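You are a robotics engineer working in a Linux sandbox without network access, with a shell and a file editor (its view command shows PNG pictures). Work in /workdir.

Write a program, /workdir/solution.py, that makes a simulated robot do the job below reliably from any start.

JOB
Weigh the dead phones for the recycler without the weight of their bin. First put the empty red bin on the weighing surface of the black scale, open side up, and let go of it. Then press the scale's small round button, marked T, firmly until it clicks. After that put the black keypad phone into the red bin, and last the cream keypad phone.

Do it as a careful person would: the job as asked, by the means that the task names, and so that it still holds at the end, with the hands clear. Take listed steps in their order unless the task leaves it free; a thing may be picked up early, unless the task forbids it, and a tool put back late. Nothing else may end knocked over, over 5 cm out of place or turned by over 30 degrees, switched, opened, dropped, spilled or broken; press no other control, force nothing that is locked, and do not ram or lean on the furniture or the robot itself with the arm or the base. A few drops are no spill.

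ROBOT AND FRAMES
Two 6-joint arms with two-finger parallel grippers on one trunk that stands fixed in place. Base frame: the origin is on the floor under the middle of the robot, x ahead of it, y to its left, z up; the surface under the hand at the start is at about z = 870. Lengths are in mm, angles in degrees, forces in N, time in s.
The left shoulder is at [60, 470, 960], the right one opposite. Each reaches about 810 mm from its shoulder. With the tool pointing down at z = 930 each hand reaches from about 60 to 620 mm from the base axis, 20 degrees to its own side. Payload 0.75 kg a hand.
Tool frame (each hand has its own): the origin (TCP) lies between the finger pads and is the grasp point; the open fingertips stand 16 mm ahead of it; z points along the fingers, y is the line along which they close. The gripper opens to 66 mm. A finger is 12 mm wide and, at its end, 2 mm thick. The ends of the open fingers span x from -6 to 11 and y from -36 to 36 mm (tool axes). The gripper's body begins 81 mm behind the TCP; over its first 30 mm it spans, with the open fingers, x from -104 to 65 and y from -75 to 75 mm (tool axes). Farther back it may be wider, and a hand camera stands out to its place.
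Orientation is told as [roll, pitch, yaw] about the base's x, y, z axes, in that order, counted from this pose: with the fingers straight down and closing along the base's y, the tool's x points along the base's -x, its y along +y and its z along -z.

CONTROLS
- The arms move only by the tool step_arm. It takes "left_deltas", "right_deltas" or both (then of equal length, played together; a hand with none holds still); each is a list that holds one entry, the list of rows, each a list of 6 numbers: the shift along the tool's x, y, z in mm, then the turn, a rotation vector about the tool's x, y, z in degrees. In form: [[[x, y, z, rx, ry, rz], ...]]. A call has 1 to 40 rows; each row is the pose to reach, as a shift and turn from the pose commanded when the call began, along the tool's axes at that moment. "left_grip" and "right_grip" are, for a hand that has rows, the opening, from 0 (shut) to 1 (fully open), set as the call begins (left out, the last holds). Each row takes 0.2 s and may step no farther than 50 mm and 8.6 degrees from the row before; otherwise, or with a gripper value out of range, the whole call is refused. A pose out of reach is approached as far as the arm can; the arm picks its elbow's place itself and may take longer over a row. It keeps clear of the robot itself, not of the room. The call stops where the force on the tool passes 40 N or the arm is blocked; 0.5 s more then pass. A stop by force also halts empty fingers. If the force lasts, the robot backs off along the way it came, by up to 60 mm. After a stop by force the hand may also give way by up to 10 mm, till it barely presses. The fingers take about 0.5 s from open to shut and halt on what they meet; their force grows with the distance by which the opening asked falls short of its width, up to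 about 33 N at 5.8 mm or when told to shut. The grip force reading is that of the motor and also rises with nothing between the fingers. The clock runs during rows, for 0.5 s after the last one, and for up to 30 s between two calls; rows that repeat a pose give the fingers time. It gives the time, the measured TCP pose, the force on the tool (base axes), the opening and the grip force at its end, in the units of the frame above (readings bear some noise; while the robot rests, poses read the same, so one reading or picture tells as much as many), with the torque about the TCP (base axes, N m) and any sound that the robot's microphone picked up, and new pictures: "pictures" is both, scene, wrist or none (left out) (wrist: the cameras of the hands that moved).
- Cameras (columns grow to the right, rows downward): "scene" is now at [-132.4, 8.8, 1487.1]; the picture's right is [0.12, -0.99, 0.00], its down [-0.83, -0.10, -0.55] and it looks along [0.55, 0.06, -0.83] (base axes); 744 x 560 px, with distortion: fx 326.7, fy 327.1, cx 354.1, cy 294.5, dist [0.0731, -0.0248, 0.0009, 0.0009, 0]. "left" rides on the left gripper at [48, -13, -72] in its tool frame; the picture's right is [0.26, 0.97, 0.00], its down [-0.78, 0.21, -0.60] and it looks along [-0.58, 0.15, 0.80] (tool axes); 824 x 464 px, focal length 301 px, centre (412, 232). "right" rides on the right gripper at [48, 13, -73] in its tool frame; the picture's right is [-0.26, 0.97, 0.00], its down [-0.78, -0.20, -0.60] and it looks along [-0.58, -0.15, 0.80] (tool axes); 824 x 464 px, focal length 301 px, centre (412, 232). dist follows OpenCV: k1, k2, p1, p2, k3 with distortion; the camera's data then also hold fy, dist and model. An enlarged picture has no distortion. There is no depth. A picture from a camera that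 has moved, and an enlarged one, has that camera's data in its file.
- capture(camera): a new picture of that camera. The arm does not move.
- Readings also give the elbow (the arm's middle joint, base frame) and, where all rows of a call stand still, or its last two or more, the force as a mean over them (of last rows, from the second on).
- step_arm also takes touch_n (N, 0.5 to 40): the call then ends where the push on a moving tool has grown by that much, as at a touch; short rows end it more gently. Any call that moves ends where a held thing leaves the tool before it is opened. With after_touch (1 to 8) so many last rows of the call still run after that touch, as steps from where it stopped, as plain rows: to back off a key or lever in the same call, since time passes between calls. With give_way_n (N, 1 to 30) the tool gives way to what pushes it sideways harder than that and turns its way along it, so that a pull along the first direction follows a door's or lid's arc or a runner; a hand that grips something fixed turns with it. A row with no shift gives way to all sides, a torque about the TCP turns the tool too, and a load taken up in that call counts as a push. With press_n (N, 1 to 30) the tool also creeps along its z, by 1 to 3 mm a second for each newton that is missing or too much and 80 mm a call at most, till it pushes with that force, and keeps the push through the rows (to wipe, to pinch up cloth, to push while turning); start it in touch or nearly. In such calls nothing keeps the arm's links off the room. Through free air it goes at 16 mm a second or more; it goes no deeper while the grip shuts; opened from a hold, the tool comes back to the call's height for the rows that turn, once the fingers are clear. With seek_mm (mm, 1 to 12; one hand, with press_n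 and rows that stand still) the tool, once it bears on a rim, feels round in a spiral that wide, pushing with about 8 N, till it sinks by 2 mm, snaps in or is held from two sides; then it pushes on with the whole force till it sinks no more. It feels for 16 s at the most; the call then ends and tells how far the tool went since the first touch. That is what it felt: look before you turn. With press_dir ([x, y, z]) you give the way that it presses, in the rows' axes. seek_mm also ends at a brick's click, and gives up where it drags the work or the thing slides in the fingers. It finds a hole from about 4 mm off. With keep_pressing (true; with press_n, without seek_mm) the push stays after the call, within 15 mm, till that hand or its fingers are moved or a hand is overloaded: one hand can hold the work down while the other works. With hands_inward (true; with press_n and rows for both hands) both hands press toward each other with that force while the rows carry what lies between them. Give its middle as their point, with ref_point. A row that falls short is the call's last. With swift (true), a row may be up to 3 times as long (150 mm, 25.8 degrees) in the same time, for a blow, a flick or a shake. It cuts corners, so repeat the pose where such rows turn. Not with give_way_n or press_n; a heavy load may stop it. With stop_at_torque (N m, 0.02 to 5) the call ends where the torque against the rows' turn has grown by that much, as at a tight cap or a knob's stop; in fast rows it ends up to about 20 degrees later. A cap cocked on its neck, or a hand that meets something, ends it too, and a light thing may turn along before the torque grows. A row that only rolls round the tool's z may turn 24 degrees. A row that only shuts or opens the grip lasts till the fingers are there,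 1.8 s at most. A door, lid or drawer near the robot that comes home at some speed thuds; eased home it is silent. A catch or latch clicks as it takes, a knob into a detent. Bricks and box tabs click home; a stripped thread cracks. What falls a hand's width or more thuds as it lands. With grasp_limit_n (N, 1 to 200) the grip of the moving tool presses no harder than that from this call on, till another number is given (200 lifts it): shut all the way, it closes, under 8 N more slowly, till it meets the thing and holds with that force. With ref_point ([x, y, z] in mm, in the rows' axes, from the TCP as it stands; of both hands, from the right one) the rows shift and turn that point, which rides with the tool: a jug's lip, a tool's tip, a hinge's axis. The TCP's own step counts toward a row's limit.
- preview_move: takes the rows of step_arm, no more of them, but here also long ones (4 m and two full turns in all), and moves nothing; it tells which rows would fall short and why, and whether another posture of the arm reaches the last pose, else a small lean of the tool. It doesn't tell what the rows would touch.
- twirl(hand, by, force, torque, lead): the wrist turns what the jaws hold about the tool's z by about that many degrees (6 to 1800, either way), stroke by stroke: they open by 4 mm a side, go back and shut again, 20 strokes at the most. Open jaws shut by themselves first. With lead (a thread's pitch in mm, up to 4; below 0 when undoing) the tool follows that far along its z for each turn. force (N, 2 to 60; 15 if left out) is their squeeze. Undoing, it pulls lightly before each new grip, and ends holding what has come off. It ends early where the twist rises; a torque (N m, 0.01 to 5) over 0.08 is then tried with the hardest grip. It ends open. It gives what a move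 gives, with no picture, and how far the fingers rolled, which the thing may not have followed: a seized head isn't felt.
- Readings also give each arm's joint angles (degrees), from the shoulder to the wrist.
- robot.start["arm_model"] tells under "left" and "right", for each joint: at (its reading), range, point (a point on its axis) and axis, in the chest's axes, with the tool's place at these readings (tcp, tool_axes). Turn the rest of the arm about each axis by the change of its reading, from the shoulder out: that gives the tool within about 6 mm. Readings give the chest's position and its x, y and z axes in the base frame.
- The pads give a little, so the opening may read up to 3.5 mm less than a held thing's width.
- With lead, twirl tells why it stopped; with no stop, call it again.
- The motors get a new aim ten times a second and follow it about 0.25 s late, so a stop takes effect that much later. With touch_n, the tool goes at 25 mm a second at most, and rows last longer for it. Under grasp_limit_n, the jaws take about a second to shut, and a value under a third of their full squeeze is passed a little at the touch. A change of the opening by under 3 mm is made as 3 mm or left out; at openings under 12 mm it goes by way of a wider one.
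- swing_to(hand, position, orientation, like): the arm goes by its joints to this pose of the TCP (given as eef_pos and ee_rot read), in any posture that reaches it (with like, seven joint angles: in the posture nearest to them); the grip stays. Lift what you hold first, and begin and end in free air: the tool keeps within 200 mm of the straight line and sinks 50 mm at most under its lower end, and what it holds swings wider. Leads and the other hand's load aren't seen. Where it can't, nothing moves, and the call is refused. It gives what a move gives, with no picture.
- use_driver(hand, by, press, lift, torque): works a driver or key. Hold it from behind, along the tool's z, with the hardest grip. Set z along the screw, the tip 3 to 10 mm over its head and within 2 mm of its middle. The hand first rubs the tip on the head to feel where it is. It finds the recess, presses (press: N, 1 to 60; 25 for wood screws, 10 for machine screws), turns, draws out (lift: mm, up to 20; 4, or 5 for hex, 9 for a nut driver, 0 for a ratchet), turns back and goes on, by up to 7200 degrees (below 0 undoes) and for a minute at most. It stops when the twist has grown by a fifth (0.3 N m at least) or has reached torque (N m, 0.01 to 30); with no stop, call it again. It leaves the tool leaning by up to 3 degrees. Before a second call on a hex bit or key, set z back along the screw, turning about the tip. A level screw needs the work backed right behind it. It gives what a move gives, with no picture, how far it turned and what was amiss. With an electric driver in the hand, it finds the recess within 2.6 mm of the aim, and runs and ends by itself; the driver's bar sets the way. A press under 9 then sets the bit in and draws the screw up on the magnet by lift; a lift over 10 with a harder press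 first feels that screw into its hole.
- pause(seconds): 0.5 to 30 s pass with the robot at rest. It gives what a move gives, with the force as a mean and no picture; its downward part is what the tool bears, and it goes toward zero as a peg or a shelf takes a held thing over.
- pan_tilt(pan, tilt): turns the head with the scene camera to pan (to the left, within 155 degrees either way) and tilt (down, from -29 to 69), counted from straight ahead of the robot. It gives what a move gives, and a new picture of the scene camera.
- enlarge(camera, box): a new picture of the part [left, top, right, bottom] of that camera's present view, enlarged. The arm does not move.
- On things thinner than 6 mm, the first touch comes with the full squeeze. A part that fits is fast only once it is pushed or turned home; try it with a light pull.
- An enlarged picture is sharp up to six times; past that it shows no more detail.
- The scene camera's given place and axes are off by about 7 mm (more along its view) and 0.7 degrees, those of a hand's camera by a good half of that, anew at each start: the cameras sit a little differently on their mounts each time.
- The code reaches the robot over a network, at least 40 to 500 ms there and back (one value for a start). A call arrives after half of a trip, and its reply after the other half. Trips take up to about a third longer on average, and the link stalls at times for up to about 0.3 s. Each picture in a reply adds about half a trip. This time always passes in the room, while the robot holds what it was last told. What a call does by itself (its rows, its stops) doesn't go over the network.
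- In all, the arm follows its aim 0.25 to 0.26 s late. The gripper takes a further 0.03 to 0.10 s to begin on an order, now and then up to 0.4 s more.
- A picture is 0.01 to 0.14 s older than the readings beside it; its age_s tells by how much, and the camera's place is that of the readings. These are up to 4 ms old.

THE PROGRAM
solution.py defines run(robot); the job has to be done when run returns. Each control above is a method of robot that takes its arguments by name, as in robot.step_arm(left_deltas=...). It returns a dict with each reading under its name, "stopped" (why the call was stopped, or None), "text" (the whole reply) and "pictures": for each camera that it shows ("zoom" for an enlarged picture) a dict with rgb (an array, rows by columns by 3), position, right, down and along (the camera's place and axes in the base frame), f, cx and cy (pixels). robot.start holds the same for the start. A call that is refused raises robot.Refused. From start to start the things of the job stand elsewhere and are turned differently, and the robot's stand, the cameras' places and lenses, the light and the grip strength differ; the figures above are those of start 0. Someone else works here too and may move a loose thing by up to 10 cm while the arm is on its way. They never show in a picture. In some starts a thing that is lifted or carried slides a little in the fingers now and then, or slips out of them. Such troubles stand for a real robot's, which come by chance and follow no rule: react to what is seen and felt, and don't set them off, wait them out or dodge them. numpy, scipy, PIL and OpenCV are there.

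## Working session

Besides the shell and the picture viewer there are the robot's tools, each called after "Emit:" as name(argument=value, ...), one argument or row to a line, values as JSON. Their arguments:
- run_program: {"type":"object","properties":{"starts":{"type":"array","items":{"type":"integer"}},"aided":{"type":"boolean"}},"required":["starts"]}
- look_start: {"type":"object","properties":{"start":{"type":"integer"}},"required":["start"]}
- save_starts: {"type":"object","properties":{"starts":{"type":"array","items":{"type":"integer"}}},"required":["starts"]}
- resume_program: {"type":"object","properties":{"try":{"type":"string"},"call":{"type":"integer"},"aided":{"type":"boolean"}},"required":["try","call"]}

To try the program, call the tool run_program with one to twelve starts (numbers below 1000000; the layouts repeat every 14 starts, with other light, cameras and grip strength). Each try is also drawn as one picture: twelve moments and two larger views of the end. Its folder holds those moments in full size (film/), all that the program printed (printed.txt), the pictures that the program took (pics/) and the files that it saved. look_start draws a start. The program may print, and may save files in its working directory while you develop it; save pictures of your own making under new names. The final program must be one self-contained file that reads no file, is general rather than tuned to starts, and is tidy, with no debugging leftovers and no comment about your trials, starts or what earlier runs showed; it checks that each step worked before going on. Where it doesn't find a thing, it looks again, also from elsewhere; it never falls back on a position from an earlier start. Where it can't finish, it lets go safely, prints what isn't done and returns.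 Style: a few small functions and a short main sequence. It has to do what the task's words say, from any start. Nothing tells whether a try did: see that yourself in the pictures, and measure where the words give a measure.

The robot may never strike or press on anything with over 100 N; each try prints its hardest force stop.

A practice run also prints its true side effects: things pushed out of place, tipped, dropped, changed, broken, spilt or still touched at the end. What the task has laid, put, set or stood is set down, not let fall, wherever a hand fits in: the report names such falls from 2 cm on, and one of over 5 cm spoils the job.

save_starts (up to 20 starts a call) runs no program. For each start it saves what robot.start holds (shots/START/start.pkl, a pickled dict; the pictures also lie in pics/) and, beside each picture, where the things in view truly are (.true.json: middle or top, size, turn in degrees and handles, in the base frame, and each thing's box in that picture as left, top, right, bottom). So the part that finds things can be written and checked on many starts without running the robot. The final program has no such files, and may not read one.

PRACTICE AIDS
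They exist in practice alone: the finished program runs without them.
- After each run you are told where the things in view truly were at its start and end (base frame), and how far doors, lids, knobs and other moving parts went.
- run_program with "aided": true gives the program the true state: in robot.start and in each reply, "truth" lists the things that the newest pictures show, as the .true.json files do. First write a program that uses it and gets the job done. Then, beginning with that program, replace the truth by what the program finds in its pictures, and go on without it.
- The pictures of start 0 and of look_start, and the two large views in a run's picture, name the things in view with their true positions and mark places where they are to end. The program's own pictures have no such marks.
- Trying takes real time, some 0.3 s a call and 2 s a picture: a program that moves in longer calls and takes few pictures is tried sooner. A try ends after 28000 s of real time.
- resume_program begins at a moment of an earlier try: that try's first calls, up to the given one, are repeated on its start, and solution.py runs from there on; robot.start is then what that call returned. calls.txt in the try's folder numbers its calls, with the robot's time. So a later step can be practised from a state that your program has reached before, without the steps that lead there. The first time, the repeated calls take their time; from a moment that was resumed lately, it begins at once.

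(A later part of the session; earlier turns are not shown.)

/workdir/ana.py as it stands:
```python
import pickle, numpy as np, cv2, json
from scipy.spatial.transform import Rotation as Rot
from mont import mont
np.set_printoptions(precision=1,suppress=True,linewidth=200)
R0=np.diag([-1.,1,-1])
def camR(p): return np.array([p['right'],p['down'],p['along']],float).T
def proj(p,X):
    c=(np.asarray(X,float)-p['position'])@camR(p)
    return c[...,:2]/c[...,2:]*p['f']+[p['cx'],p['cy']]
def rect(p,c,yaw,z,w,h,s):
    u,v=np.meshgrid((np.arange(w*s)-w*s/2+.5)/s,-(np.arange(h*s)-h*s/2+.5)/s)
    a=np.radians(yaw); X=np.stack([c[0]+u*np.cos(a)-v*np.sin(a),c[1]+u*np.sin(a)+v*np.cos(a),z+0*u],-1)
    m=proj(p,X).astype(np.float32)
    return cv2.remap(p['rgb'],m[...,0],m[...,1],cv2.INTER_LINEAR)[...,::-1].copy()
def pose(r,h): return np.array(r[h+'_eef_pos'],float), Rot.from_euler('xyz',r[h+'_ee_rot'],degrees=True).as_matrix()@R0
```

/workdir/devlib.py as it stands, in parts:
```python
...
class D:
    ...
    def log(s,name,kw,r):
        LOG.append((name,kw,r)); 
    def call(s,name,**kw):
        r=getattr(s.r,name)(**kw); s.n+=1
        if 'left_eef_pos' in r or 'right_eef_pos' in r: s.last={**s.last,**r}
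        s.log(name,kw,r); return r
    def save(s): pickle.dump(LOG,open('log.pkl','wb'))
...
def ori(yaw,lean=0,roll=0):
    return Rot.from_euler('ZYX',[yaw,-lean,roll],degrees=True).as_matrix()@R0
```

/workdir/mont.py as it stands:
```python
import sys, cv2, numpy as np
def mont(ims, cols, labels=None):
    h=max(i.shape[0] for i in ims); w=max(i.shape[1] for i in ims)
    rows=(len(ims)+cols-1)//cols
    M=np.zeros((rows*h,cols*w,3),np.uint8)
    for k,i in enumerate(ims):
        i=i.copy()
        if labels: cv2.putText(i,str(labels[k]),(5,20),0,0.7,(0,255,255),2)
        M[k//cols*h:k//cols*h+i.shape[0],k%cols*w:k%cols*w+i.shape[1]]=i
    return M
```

View /workdir/v/a.jpg

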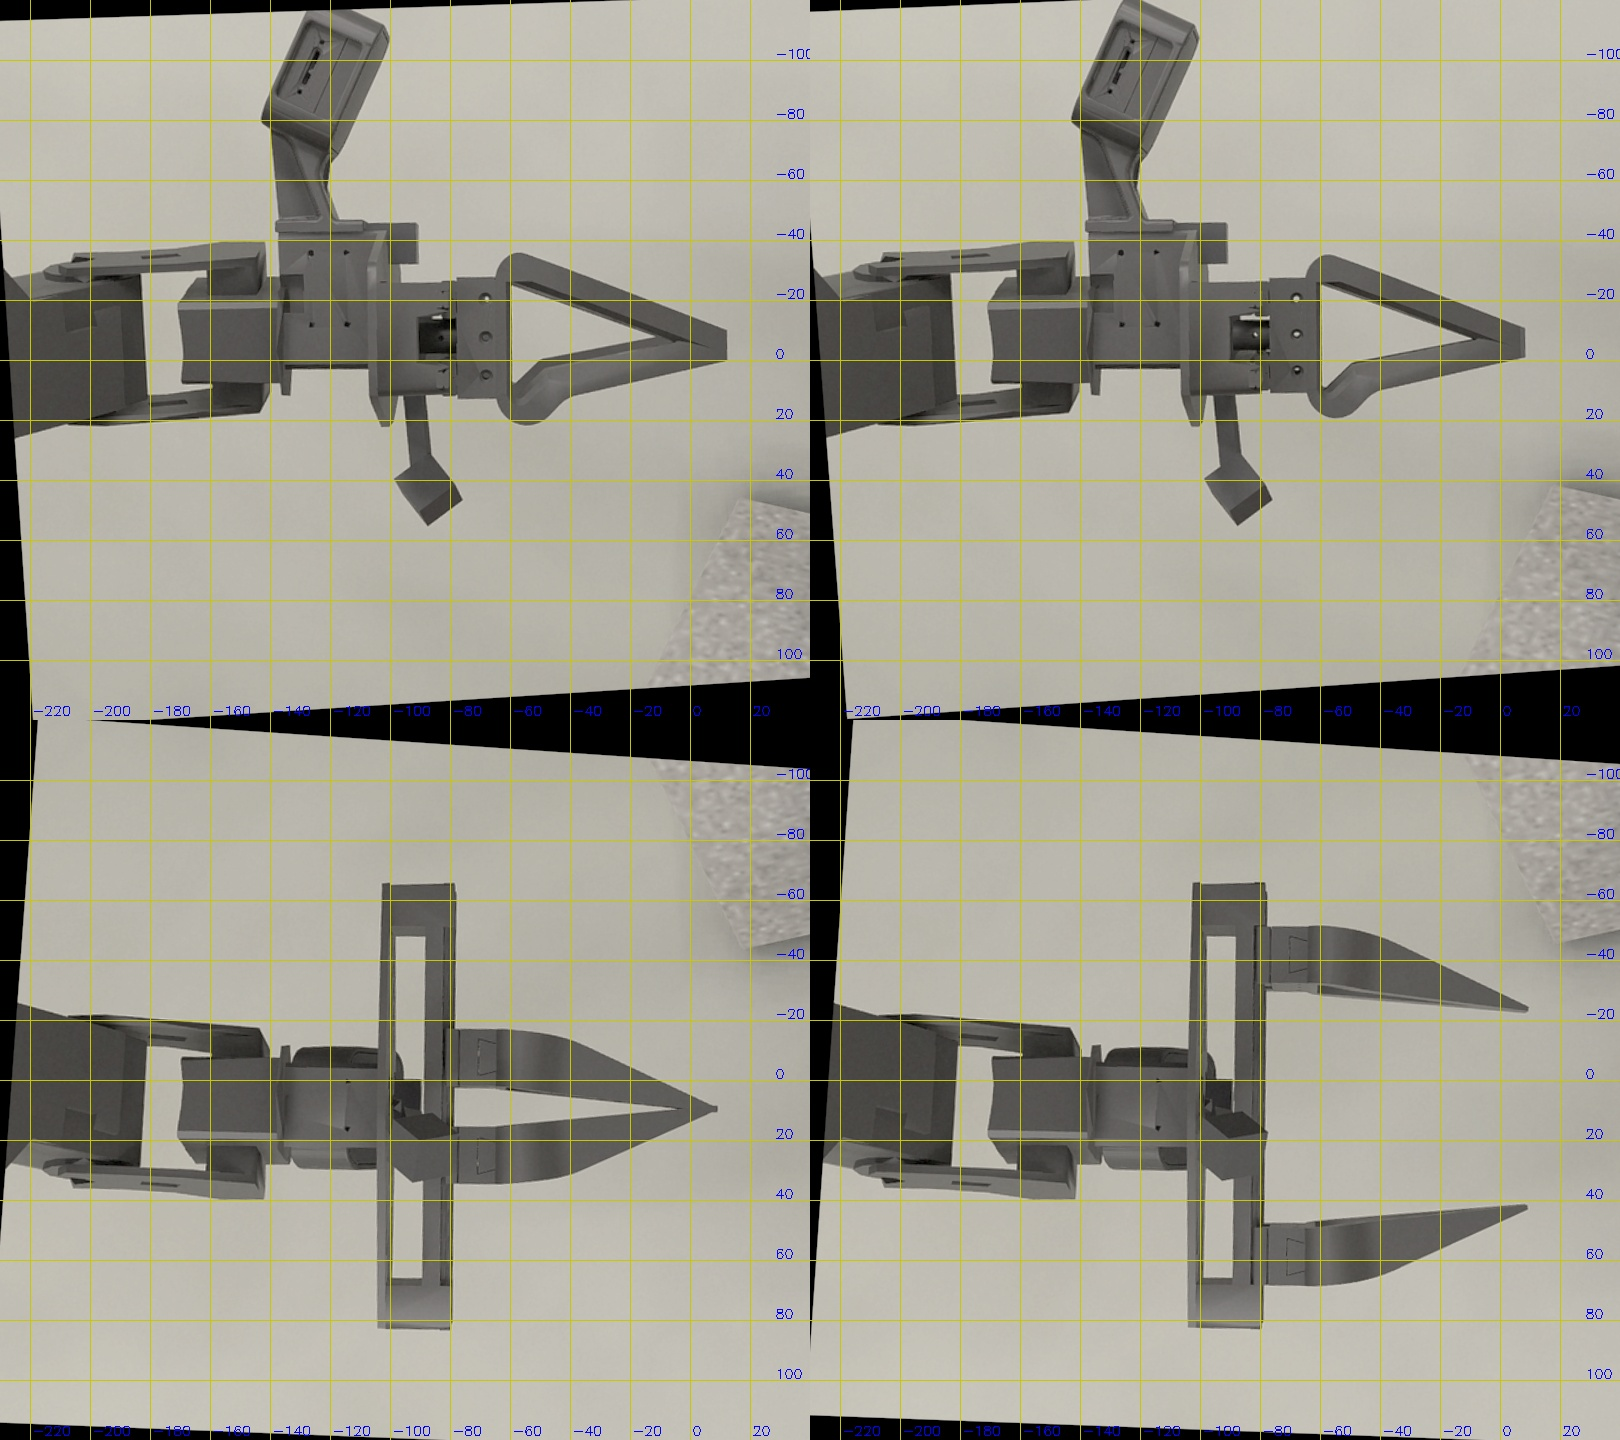

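```bash
cd /workdir; cat > an4.py <<'E'
from ana import *
ims=[]
for i in range(20):
    r=pickle.load(open(f'shots/{i}/start.pkl','rb'))
    s=''
    for h in ['left','right']:
        if h not in r['pictures']: s+=' -- '; continue
        p=r['pictures'][h]; q,R=pose(r,h)
        s+=f"{h} {R.T@(p['position']-q)} {np.degrees(Rot.from_matrix(R.T@camR(p)).as_rotvec())} f {p['f']} {p['cx']} {p['cy']} {p.get('dist')} o {r[h+'_opening']} "
        if h=='right' and i<12:
            im=p['rgb'][...,::-1].copy(); im=cv2.resize(im[110:270,250:600],None,fx=1.7,fy=1.7,interpolation=cv2.INTER_CUBIC)
            im=(255*(im/255.)**0.7).astype(np.uint8)
            for y in (-33,33):
                for x in (-2.5,8): cv2.circle(im,tuple(np.int32((proj(p,q+R@[x,y,16])-[250,110]+.5)*1.7)),2,(0,0,255),-1)
            ims.append(im)
    p=r['pictures']['scene']
    print(i,s,p['f'],p['cx'],p['cy'],p['rgb'].shape)
cv2.imwrite('v/a.jpg',mont(ims,3))
L=pickle.load(open('runs/002_start0/log.pkl','rb'))
a=rect(L[27][2]['pictures']['right'],(446,-137),48,882,70,130,5)
b=rect(L[29][2]['pictures']['right'],(653,-164),-173,884,70,130,5)
c=rect(L[19][2]['pictures']['right'],(446,-137),48,882,70,130,5)
d=rect(L[4][2]['pictures']['zoom'],(446,-137),48,882,70,130,5)
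e=rect(L[4][2]['pictures']['zoom'],(653,-164),-173,884,70,130,5)
cv2.imwrite('v/b.jpg',mont([a,b,c,d,e],5))
E
python3 an4.py
```

```text
0 left [ 48.5 -12.9 -71.1] [-31.2 -23.9  72.4] f 301.4 412.0 232.0 None o 66.0 right [ 49.   12.4 -72.2] [-25.7 -33.2 100.7] f 301.4 412.0 232.0 None o 66.0  326.7 354.1 294.5 (560, 744, 3)
1 left [ 48.8 -12.9 -71.4] [-31.1 -24.   72.5] f 301.4 412.0 232.0 None o 65.9 right [ 48.9  12.4 -72.2] [-25.6 -33.4 100.8] f 301.4 412.0 232.0 None o 65.9  325.9 354.1 294.5 (560, 744, 3)
2 left [ 48.6 -13.1 -71.3] [-31.1 -23.9  72.3] f 301.4 412.0 232.0 None o 65.9 right [ 48.9  12.7 -72. ] [-25.6 -33.4 100.7] f 301.4 412.0 232.0 None o 65.9  384.7 354.1 294.5 (560, 744, 3)
3 left [ 48.5 -13.2 -71.1] [-31.2 -24.   72.4] f 301.4 412.0 232.0 None o 66.0 right [ 49.1  12.3 -72. ] [-25.7 -33.3 100.8] f 301.4 412.0 232.0 None o 66.0  391.2 354.1 294.5 (560, 744, 3)
4 left [ 49.1 -13.2 -71.1] [-31.1 -24.   72.3] f 301.4 412.0 232.0 None o 65.9 right [ 48.8  12.4 -71.9] [-25.7 -33.3 100.7] f 301.4 412.0 232.0 None o 65.9  342.6 354.1 294.5 (560, 744, 3)
5 left [ 48.5 -13.4 -71.2] [-31.2 -23.9  72.5] f 301.4 412.0 232.0 None o 65.9 right [ 48.7  12.4 -72.2] [-25.6 -33.3 100.8] f 301.4 412.0 232.0 None o 65.9  365.7 354.1 294.5 (560, 744, 3)
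6 left [ 48.8 -12.8 -70.9] [-31.1 -24.   72.4] f 301.4 412.0 232.0 None o 66.0 right [ 49.   12.2 -72.1] [-25.6 -33.4 100.8] f 301.4 412.0 232.0 None o 66.0  371.9 354.1 294.5 (560, 744, 3)
7 left [ 48.7 -12.8 -71.1] [-31.1 -24.   72.5] f 301.4 412.0 232.0 None o 66.0 right [ 49.1  12.7 -71.8] [-25.6 -33.4 100.7] f 301.4 412.0 232.0 None o 66.0  317.7 354.1 294.5 (560, 744, 3)
8 left [ 48.7 -12.8 -71.4] [-31.1 -24.   72.4] f 301.4 412.0 232.0 None o 66.1 right [ 49.1  12.6 -71.9] [-25.6 -33.5 100.7] f 301.4 412.0 232.0 None o 66.1  291.5 354.1 294.5 (560, 744, 3)
9 left [ 48.3 -13.  -70.9] [-31.2 -23.9  72.5] f 301.4 412.0 232.0 None o 66.0 right [ 49.2  12.5 -72. ] [-25.6 -33.4 100.8] f 301.4 412.0 232.0 None o 66.0  294.2 354.1 294.5 (560, 744, 3)
10 left [ 48.7 -13.1 -71.3] [-31.2 -24.   72.5] f 301.4 412.0 232.0 None o 66.0 right [ 48.8  12.6 -71.9] [-25.8 -33.3 100.8] f 301.4 412.0 232.0 None o 66.0  390.9 354.1 294.5 (560, 744, 3)
11 left [ 48.4 -13.  -71.2] [-31.2 -24.   72.5] f 301.4 412.0 232.0 None o 66.0 right [ 48.6  12.4 -71.8] [-25.8 -33.3 100.8] f 301.4 412.0 232.0 None o 66.0  378.8 354.1 294.5 (560, 744, 3)
12 left [ 48.6 -13.1 -71.2] [-31.1 -23.9  72.4] f 301.4 412.0 232.0 None o 66.0 right [ 48.9  12.2 -72.1] [-25.7 -33.4 100.8] f 301.4 412.0 232.0 None o 66.0  357.5 354.1 294.5 (560, 744, 3)
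13 left [ 48.7 -13.  -71. ] [-31.2 -24.   72.5] f 301.4 412.0 232.0 None o 66.0 right [ 48.8  12.5 -71.9] [-25.7 -33.5 100.8] f 301.4 412.0 232.0 None o 66.0  309.5 354.1 294.5 (560, 744, 3)
14 left [ 49.1 -13.2 -71.2] [-31.1 -24.   72.5] f 301.4 412.0 232.0 None o 66.0 right [ 47.   11.9 -68.9] [-25.7 -33.4 100.8] f 301.4 412.0 232.0 None o 66.0  339.4 354.1 294.5 (560, 744, 3)
15 left [ 48.5 -13.1 -71.1] [-31.2 -24.   72.4] f 301.4 412.0 232.0 None o 65.9 right [ 48.8  12.5 -72. ] [-25.7 -33.4 100.7] f 301.4 412.0 232.0 None o 65.9  329.6 354.1 294.5 (560, 744, 3)
16 left [ 48.7 -13.  -71.1] [-31.2 -23.9  72.3] f 301.4 412.0 232.0 None o 65.9 right [ 50.3  12.9 -71. ] [-25.7 -33.4 100.7] f 301.4 412.0 232.0 None o 65.9  315.5 354.1 294.5 (560, 744, 3)
17 left [ 48.8 -13.2 -71.3] [-31.  -23.9  72.5] f 301.4 412.0 232.0 None o 66.0 right [ 49.   12.2 -71.9] [-25.6 -33.3 100.8] f 301.4 412.0 232.0 None o 66.0  361.1 354.1 294.5 (560, 744, 3)
18 left [ 48.6 -13.1 -71.1] [-31.2 -24.   72.5] f 301.4 412.0 232.0 None o 65.9 right [ 49.1  12.4 -71.7] [-25.7 -33.3 100.9] f 301.4 412.0 232.0 None o 65.9  361.8 354.1 294.5 (560, 744, 3)
19 left [ 48.7 -13.  -71.3] [-31.2 -24.   72.5] f 301.4 412.0 232.0 None o 66.1 right [ 49.1  12.6 -72.2] [-25.7 -33.4 100.9] f 301.4 412.0 232.0 None o 66.1  347.2 354.1 294.5 (560, 744, 3)
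```

View /workdir/v/a.jpg

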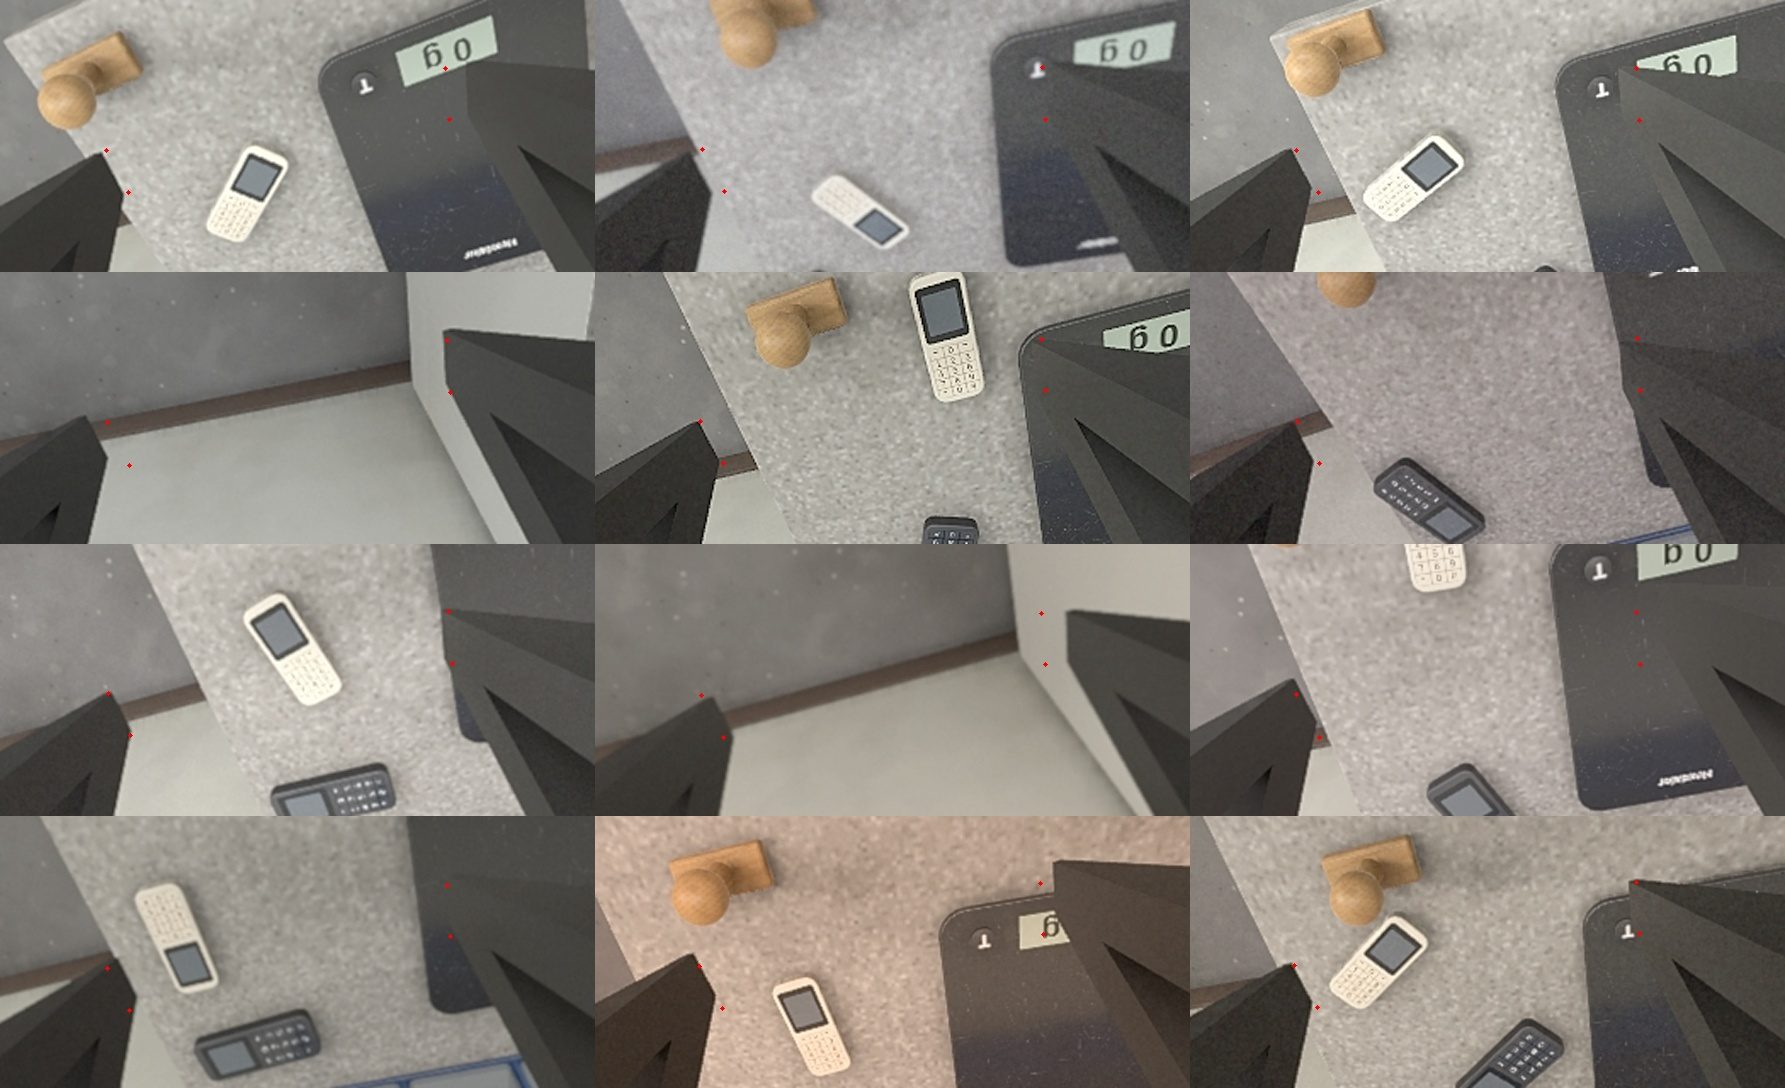

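View /workdir/v/b.jpg

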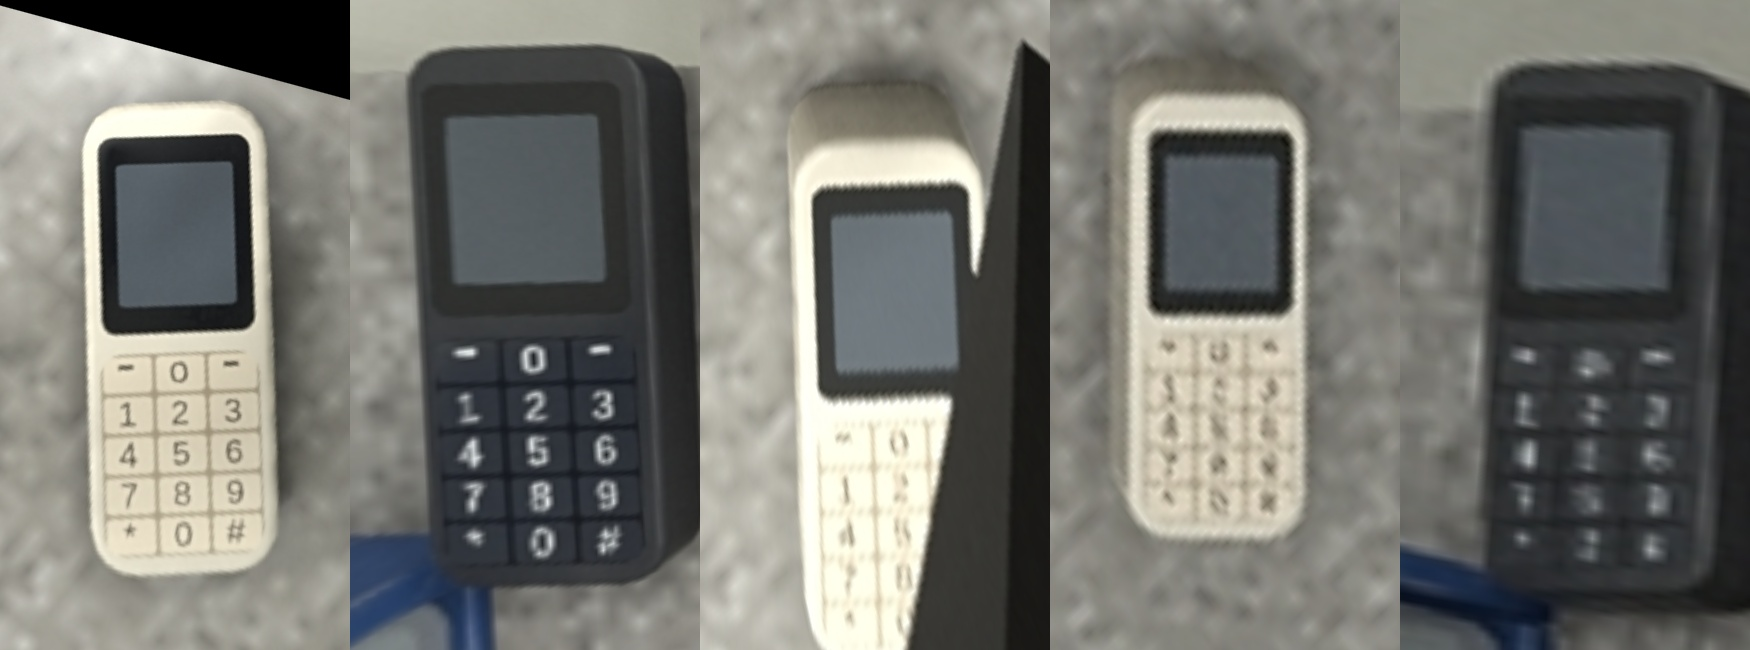

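```bash
mkdir -p /workdir/src; cd /workdir; cat > src/a_model.py <<'E'
"""Put the red bin on the scale, tare it, then put the black and the cream phone in the bin.

Lengths are in mm and angles in degrees. The head camera surveys the counter; close to each
target the hand camera measures how far the hand really is from where its motors report it.
"""
from dataclasses import dataclass, field, replace

import cv2
import numpy as np
from scipy.ndimage import map_coordinates
from scipy.optimize import differential_evolution
from scipy.spatial.transform import Rotation

COUNTER_Z = 870.0
UP = np.array([0.0, 0.0, 1.0])

# Extent along the thing's own x, y and z, then the radius of its corners.
SHAPES = {
    "bin": (150, 200, 90, 10),
    "scale": (220, 170, 18, 20),
    "black phone": (108, 47, 14, 9),
    "cream phone": (90, 36, 12, 8),
    "stamp": (40, 56, 78, 18),
    "cabinet": (160, 392, 296, 2),
}
# Marks on top faces: middle x and y, then extent along x and y.
DISPLAY = (-86, 0, 24, 60)
SCREEN = (19.5, 0, 38, 29.5)
# Points of the scale in its own frame, whose x points away from the display.
BUTTON = np.array([-86.0, -55.0, 21.0])
PAN = np.array([18.0, 0.0, 18.0])
# The middle between the fingertips, in the tool frame.
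TIP = np.array([3.0, 0.0, 16.0])


class Trouble(Exception):
    """A step did not work and has to be tried anew."""


# ---------------------------------------------------------------- geometry

def turn(vector):
    return Rotation.from_rotvec(vector, degrees=True).as_matrix()


def turn_of(matrix):
    return Rotation.from_matrix(matrix).as_rotvec(degrees=True)


def wrap(angle, period=360.0):
    return (angle + period / 2) % period - period / 2


def heading(vector):
    return np.degrees(np.arctan2(vector[..., 1], vector[..., 0]))


def unit(vector):
    return vector / (np.linalg.norm(vector, axis=-1, keepdims=True) + 1e-9)


def outline(length, width, radius, spacing=3.0):
    """Points round a rounded rectangle in the plane z = 0, and their outward normals."""
    points, normals = [], []
    corners = np.array([[1, -1, 0], [1, 1, 0], [-1, 1, 0], [-1, -1, 0]]) * [length / 2 - radius, width / 2 - radius, 0]
    for side in range(4):
        first, last = corners[side], corners[(side + 1) % 4]
        count = max(2, int(np.linalg.norm(last - first) / spacing))
        angles = np.r_[np.zeros(count), np.linspace(0, 90, int(radius / 2) + 2)[1:-1]] + 90 * side
        middles = np.linspace(first, last, count)[np.minimum(np.arange(len(angles)), count - 1)]
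        normals.append(turn(angles[:, None] * UP)[:, :, 0])
        points.append(middles + radius * normals[-1])
    return np.vstack(points), np.vstack(normals)


@dataclass
class Thing:
    """A known shape standing upright, with the middle of its foot at place."""
    name: str
    place: np.ndarray
    yaw: float = 0.0
    marked: bool = True

    @property
    def size(self):
        return np.array(SHAPES[self.name][:3], float)

    @property
    def axes(self):
        return turn(self.yaw * UP)

    @property
    def mark(self):
        return {"scale": DISPLAY, "cream phone": SCREEN}.get(self.name) if self.marked else None

    def world(self, points):
        return points @ self.axes.T + self.place

    def local(self, points):
        return (points - self.place) @ self.axes

    def shell(self, spacing=8.0):
        """Points round the foot and round the top, in the thing's own frame."""
        length, width, height, radius = SHAPES[self.name]
        ring = outline(length, width, radius, spacing)[0]
        return np.vstack([ring, ring + height * UP])

    def outside(self, points):
        """How far points lie outside the footprint; below zero they lie within it."""
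        radius = SHAPES[self.name][3]
        over = np.abs(self.local(points)[..., :2]) - (self.size[:2] / 2 - radius)
        along, across = over[..., 0], over[..., 1]
        return (np.hypot(np.maximum(along, 0), np.maximum(across, 0))
                + np.minimum(np.maximum(along, across), 0) - radius)

    def distance(self, points):
        """Signed distance of points from the body; of the bin only the walls count."""
        beside = self.outside(points)
        if self.name == "bin":
            beside = np.abs(beside + 1.5) - 1.5
        above = points[..., 2] - self.place[2] - self.size[2]
        return np.hypot(np.maximum(beside, 0), np.maximum(above, 0)) + np.minimum(np.maximum(beside, above), 0)


def block(near, far):
    """Eight corners of a tapered block, from two sections (z, x from, x to, y from, y to)."""
    return np.array([[s[1 + i], s[3 + j], s[0]] for s in (near, far) for i in (0, 1) for j in (0, 1)], float)


def finger_blocks(opening):
    sections = [(16, -2.5, 8, 0, 1.5), (-33, -21, 21, 4, 22), (-48, -27, 28, 5, 26), (-72, -20, 20, 6, 26)]
    blocks = [block(*pair) + [0, opening / 2, 0] for pair in zip(sections, sections[1:])]
    return blocks + [part * [1, -1, 1] for part in blocks]


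def body_blocks(side):
    """The slide, the two cameras and the wrist; side is 1 for the left hand and -1 for the right."""
    return [block((-72, -20, 20, -75, 75), (-99, -30, 30, -75, 75)),
            block((-69, 38, 62, 2, 24), (-92, 20, 65, 2, 24)) * [1, -side, 1],
            block((-92, -110, -60, -22, 22), (-135, -112, -30, -22, 22)),
            block((-99, -36, 30, -30, 30), (-230, -36, 36, -34, 34))]


def edge_points(blocks, spacing=9.0):
    pairs = [(i, i | bit) for i in range(8) for bit in (1, 2, 4) if not i & bit]
    return np.vstack([np.linspace(part[i], part[j], 2 + int(np.linalg.norm(part[i] - part[j]) / spacing))
                      for part in blocks for i, j in pairs])

E
cat > src/b_vision.py <<'E'

# ---------------------------------------------------------------- vision

@dataclass
class View:
    """An undistorted picture with its camera's pose and a mask of the pixels to trust."""
    rgb: np.ndarray
    eye: np.ndarray
    axes: np.ndarray
    focal: float
    centre: np.ndarray
    clear: np.ndarray

    @classmethod
    def of(cls, picture, balance=1.0):
        rgb = cv2.GaussianBlur(np.float32(picture["rgb"] * balance), (0, 0), 0.8)
        axes = Rotation.from_matrix(np.column_stack([picture[k] for k in ("right", "down", "along")])).as_matrix()
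        return cls(rgb, np.array(picture["position"], float), axes, picture["f"],
                   np.array([picture["cx"], picture["cy"]]) - 0.5, np.ones(rgb.shape[:2], np.uint8))

    def pixels(self, points):
        seen = (points - self.eye) @ self.axes
        return np.clip(seen[..., :2] / np.maximum(seen[..., 2:], 0.5) * self.focal + self.centre, -3e4, 3e4)

    def sample(self, image, pixels):
        pixels = np.float32(pixels)
        return cv2.remap(image, pixels[..., 0], pixels[..., 1], cv2.INTER_LINEAR)

    def without(self, bodies, margin=4):
        """The same view, with the pixels covered by these convex bodies no longer trusted."""
        clear = self.clear.copy()
        for points in bodies:
            points = points[(points - self.eye) @ self.axes[:, 2] > 1]
            if len(points) > 2:
                hull = cv2.convexHull(np.int32(self.pixels(points)))
                cv2.fillConvexPoly(clear, hull, 0)
                cv2.polylines(clear, [hull], True, 0, 2 * margin)
        return replace(self, clear=clear)


def white_balance(picture):
    """Channel gains that make the greater part of a picture grey."""
    logs = np.log(picture["rgb"][::4, ::4].reshape(-1, 3) + 4.0)
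    return np.exp(-np.median(logs - logs.mean(axis=1, keepdims=True), axis=0))


def tone(rgb, name):
    """A map in which the named thing stands out from its surroundings."""
    red, green, blue = np.moveaxis(np.log(rgb + 8), -1, 0)
    if name == "bin":
        return np.clip((red - green - 0.45) / 0.3, 0, 1)
    if name == "stamp":
        return np.clip((green - blue - 0.15) / 0.15, 0, 1) * (red > green + 0.1)
    if name == "cabinet":
        frame = np.clip((blue - red - 0.3) / 0.2, 0, 1)
        return cv2.morphologyEx(frame, cv2.MORPH_CLOSE, np.ones((rgb.shape[1] // 9 | 1,) * 2))
    return red + 0.7 * (red - blue) if name == "cream phone" else -green


def template(thing, eye, cell):
    """How a thing looks when the picture is spread on the plane of its top, and where that counts."""
    top = thing.place + thing.size[2] * UP
    shell = thing.world(thing.shell())
    spread = eye + (shell - eye) * (top[2] - eye[2]) / (shell[:, 2:] - eye[2]) - top
    if thing.name == "cream phone":
        spread = spread[len(spread) // 2:]
    border = 14 if thing.size[0] < 120 else 24
    half = int((np.abs(spread[:, :2]).max() + border) / cell) + 1

    def drawn(points):
        image = np.zeros((2 * half + 1,) * 2, np.uint8)
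        hull = cv2.convexHull(np.int32((points[:, :2] / cell + half) * 16))
        return cv2.fillConvexPoly(image, hull, 1, shift=4)

    values = np.float32(drawn(spread))
    support = cv2.distanceTransform(1 - drawn(spread), cv2.DIST_L2, 3) <= border / cell
    if thing.mark:
        x, y, length, width = thing.mark
        values[drawn((outline(length, width, 0)[0] + [x, y, 0]) @ thing.axes.T) > 0] = -0.3 if thing.name == "scale" else -1.5
    return values * support, np.float32(support)


def search(view, guess, reach, turns):
    """The best match within reach of a guess, turned by one of turns, and its correlation."""
    cell = max(1.5, guess.size[:2].max() / 60)
    half = int((reach + guess.size[:2].max()) / cell)
    offsets = np.stack(np.meshgrid(*[np.arange(-half, half + 1) * cell] * 2, [0.0]), -1)[:, :, 0]
    pixels = view.pixels(guess.place + guess.size[2] * UP + offsets)
    known = np.float32(view.sample(np.float32(view.clear), pixels) > 0.99)
    image = view.sample(np.float32(tone(view.rgb, guess.name)), pixels) * known
    beyond = np.abs(offsets).max(axis=-1) > reach
    best = (guess, -1.0)
    for angle in turns:
        thing = replace(guess, yaw=guess.yaw + angle)
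        values, support = template(thing, view.eye, cell)
        count, mean, square, want, want_square, product = (
            cv2.filter2D(a, -1, b / support.sum(), borderType=cv2.BORDER_CONSTANT) for a, b in
            [(known, support), (image, support), (image ** 2, support),
             (known, values), (known, values ** 2), (image, values)])
        count = np.maximum(count, 0.05)
        mean, square, want, want_square, product = (m / count for m in (mean, square, want, want_square, product))
        spread = (np.abs(square - mean ** 2) + 0.01) * (np.abs(want_square - want ** 2) + 0.02)
        score = (product - mean * want) / np.sqrt(spread) * np.minimum(1, count / 0.6) ** 0.5
        score[beyond] = -1
        peak = np.unravel_index(score.argmax(), score.shape)
        if score[peak] > best[1]:
            best = (replace(thing, place=guess.place + offsets[peak]), float(score[peak]))
    return best


def thing_edges(thing, eye):
    """Points on a thing's visible edges, the edges' directions, and the way its tone falls across them."""
    length, width, height, radius = SHAPES[thing.name]
    points, normals = outline(length, width, radius)
    sight = thing.local(eye) - points - height * UP
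    facing = np.sum(sight * normals, axis=1, keepdims=True)
    grazing = unit(sight[:, 2:] * normals - facing * UP)
    bevel = 0.5 if thing.name == "bin" else 2.0
    if thing.name == "cream phone":
        grazing = np.where(facing > 0, unit(normals + 0.6 * UP), grazing)
    points = points + bevel * (grazing - normals) + np.where(grazing[:, 2:] < 0, bevel, height - bevel) * UP
    if thing.mark:
        x, y, length, width = thing.mark
        ring, outward = outline(length, width, 0, 1.5)
        straight = np.abs(ring[:, :2] / [length / 2, width / 2]).min(axis=1) < 0.85
        points = np.vstack([points, ring[straight] + [x, y, height]])
        normals = np.vstack([normals, -outward[straight]])
    normals = normals @ thing.axes.T
    return thing.world(points), np.cross(UP, normals), normals


def edge_offsets(view, name, points, along, outward, span):
    """Pixels of the points, the normals there, and offset and strength of the nearest fitting edge."""
    pixels = view.pixels(points)
    normals = unit(view.pixels(points + 0.1 * along) - pixels)[:, ::-1] * [1, -1]
    normals *= np.sign(np.sum(normals * (view.pixels(points + 0.1 * outward) - pixels), axis=1, keepdims=True))
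    steps = np.arange(-span - 1, span + 1.25, 0.5)
    lines = pixels[:, None] + steps[:, None] * normals[:, None]
    rgb = view.sample(view.rgb, lines)
    mix = {"bin": (1, -1, 0), "cream phone": (1.7, 0, -0.7), "cabinet": (-1, 0, 1)}.get(name, (-0.3, -0.4, -0.3))
    profile = rgb @ np.array(mix) / (rgb.mean(axis=(1, 2))[:, None] + 10)
    trusted = view.sample(np.float32(view.clear), lines) > 0.99
    fall = (profile[:, :-4] - profile[:, 4:]) * (trusted[:, :-4] & trusted[:, 4:])
    steps = steps[2:-2]
    peak = np.clip((fall * np.exp(-0.5 * (steps / span) ** 2)).argmax(axis=1), 1, len(steps) - 2)
    before, strength, after = (fall[np.arange(len(peak)), peak + k] for k in (-1, 0, 1))
    nudge = np.clip(0.25 * (after - before) / np.maximum(2 * strength - before - after, 1e-3), -0.75, 0.75)
    seen = trusted[:, len(trusted[0]) // 2 - 4:len(trusted[0]) // 2 + 5].all(axis=1)
    return pixels, normals, steps[peak] + nudge, np.clip(strength / 0.15 - 0.3, 0, 1) * seen, seen


def align(view, name, edges, pivot, leeway):
    """The turn about pivot and the shift that lay edges on the picture, and the share of them that fit.

    leeway holds the likely size of the three turns and of the three shifts.
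    """
    points, along, outward = edges
    change = np.zeros(6)

    def moved(by):
        return (points - pivot) @ turn(by[:3] * leeway[:3]).T + pivot + by[3:] * leeway[3:]

    for span in (16, 10, 6, 4, 3, 3):
        pixels, normals, offsets, weight, seen = edge_offsets(view, name, moved(change), along, outward, span)
        slopes = np.column_stack([np.sum((view.pixels(moved(change + 0.01 * e)) - pixels) * normals, axis=1) / 0.01
                                  for e in np.eye(6)])
        step = np.zeros(6)
        for _ in range(5):
            miss = offsets - slopes @ step
            weighted = slopes.T * weight / (1 + (miss / (0.25 * span)) ** 2) ** 2 / 6
            step = np.linalg.solve(weighted @ slopes + np.eye(6), weighted @ offsets - change)
        change += step
    fitting = np.sum((np.abs(miss) < 1.5) & (weight > 0.3)) / max(seen.sum(), 30)
    return turn(change[:3] * leeway[:3]), change[3:] * leeway[3:], fitting


def locate(view, guess, reach, turns):
    """A thing's pose as the head camera sees it, and how well it matches."""
    thing, _ = search(view, guess, reach, turns)
    thing, score = search(view, thing, 25, (-6, -3, 0, 3, 6))
    if thing.name != "stamp":
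        leeway = np.array([0.01, 0.01, 4, 6, 6, 0.01])
        rotation, shift, _ = align(view, thing.name, thing_edges(thing, view.eye), thing.place, leeway)
        thing = replace(thing, place=thing.place + shift * [1, 1, 0], yaw=thing.yaw + turn_of(rotation)[2])
    return thing, score


def fingertip_edges(opening):
    """The outline of both fingertips as the hand camera sees it, in the tool frame."""
    corners = np.array(FINGER_OUTLINE) + [0, opening / 2, 0]
    points = np.vstack([np.linspace(a, b, 16)[2:-2] for a, b in zip(corners, corners[1:])])
    along = np.repeat(unit(np.diff(corners, axis=0)), 12, axis=0)
    outward = np.repeat([[1.0, 0, 0.5], [0, -1.0, 0], [-0.5, -1.0, 0]], 12, axis=0)
    return [np.vstack([part, part * [1, -1, 1]]) for part in (points, along, outward)]

FINGER_OUTLINE=[(15,12.5,-10),(8,0.5,16),(-2.5,0,16),(-12.5,2,-10)]
E
cat > t1.py <<'E'
import pickle,json,time
from mont import mont
exec(open('src/a_model.py').read()+open('src/b_vision.py').read())
np.set_printoptions(precision=1,suppress=True,linewidth=200)
def draw(view,things):
    im=np.uint8(np.clip(view.rgb,0,255))[...,::-1].copy()
    im[view.clear==0]//=2
    for t in things:
        for p in view.pixels(thing_edges(t,view.eye)[0]): cv2.circle(im,tuple(np.int32(p*16)),10,(0,255,0),-1,cv2.LINE_AA,4)
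    return im
if __name__=='__main__':
  ims=[]
  for f,i in [('runs/002_start0',4),('runs/003_start3',21)]:
    L=pickle.load(open(f+'/log.pkl','rb'))
    v=View.of(L[i][2]['pictures']['zoom'],white_balance(L[0][2]['pictures']['scene']))
    T=[]
    for n,g,tu in [('bin',(450,200),range(0,180,10)),('cabinet',(720,50),range(-20,21,5)),('scale',(450,0),range(-40,41,8)),('stamp',(400,-100),(0,)),('black phone',(450,-50),range(0,180,10)),('cream phone',(450,-50),range(0,360,10))]:
        t0=time.time()
        vv=v.without([t.world(t.shell()) for t in T],2) if 'phone' in n else v
        t,s=locate(vv,Thing(n,np.array([*g,870.])),300,tu)
        print(n,t.place,round(t.yaw,1),round(s,2),round(time.time()-t0,2)); T.append(t)
    ims.append(draw(v,T))
  cv2.imwrite('v/a.jpg',mont(ims,2))
E
python3 t1.py
```

```text
bin [343.9 243.8 870. ] 116.2 0.85 0.87
cabinet [724.5  91.2 870. ] 6.2 0.68 0.45
scale [455.3  30.8 870. ] 6.6 0.83 0.53
stamp [ 308.5 -199.   870. ] 0.0 0.54 0.22
black phone [ 648.  -163.9  870. ] 96.3 0.76 2.47
cream phone [ 444.  -137.7  870. ] 137.6 0.81 4.78
bin [391.  290.8 870. ] -5.5 0.75 0.84
cabinet [719.1  61.1 870. ] 0.8 0.54 0.41
scale [462.7  71.1 870. ] 0.5 0.81 0.51
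stamp [ 292.  -143.5  870. ] 6.0 0.54 0.21
black phone [291.2 253.6 870. ] 84.5 0.87 2.79
cream phone [275.3 -36.5 870. ] 100.7 0.78 5.22
```

View /workdir/v/a.jpg

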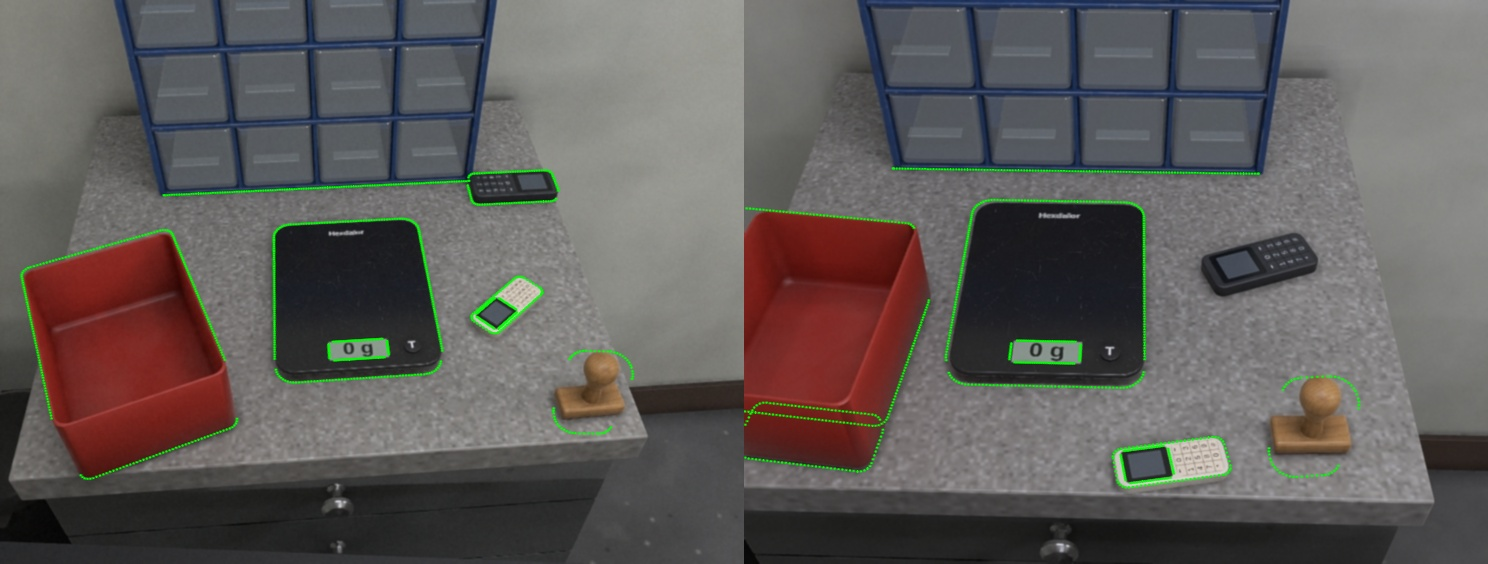

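```bash
cd /workdir; cat > e3.py <<'E'
def reach(h,p,R,L=592):
    S=np.array([60,470 if h=='left' else -470,960.]); p=np.array(p,float)
    for k in range(60):
        w=p-200*R[:,2]
        if np.linalg.norm(w-S)<L: break
        ax=np.cross(-R[:,2],S-p); R=Rot.from_rotvec(ax/np.linalg.norm(ax),degrees=True).as_matrix()@R
    return R
def run(robot):
    d=D(robot)
    T={t['name']:t for t in robot.start['truth']}
    d.go('left',[260,440,1080],ori(0),pictures='wrist'); d.go('right',[260,-440,1080],ori(0),pictures='wrist')
    r=d.call('pan_tilt',pan=2,tilt=46); c=r['pictures']['scene']
    f=c['f']
    r=d.call('enlarge',camera='scene',box=[int(c['cx']-.68*f),int(c['cy']-.56*f),int(c['cx']+.68*f),int(c['cy']+.46*f)])
    T.update({t['name']:t for t in r['truth']})
    def go(h,p,R,**kw):
        R=reach(h,p,R); d.go(h,p,R); d.go(h,p,R,**kw)
    b=T['scrap bin']; best=None
    for k,half in enumerate([100,75,100,75]):
        a=np.radians(b['yaw']+90*k); n=np.array([np.cos(a),np.sin(a),0]); p=np.array(b['centre'])+half*n
        s=np.linalg.norm(p[:2]-[60,470])
        if best is None or s<best[0]: best=(s,p,(np.degrees(a)+90+20+90)%180-90-20)
    for z in (1030,990): go('left',[*best[1][:2],z],ori(best[2]),pictures='wrist')
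    bt=np.array(T['parts scale tare button']['centre'])
    go('left',[300,200,1060],ori(0))
    go('left',[bt[0]-20,bt[1]+40,1020],ori(-20,15),pictures='wrist')
    d.go('left',[260,440,1080],ori(0))
    go('right',[bt[0]-30,bt[1]-20,1020],ori(0,15),pictures='wrist')
    go('right',[bt[0]-15,bt[1],950],ori(0,18),pictures='wrist',grip=0)
    go('right',[bt[0]-20,bt[1]-20,1020],ori(0,15),grip=1)
    for n in ['cream keypad phone','black keypad phone']:
        t=T[n]; p=np.array(t['centre']); yaw=(t['yaw']+90-30+90)%180-90+30
        if p[0]>570: continue
        go('right',[p[0]-10,p[1],1020],ori(yaw))
        go('right',[p[0],p[1],960],ori(yaw),pictures='wrist')
        go('right',[p[0],p[1],925],ori(yaw,10),pictures='wrist')
        go('right',[p[0]-10,p[1],1020],ori(yaw))
    d.save()
E
cat devlib.py e3.py > solution.py
```

```text
(no output)
```

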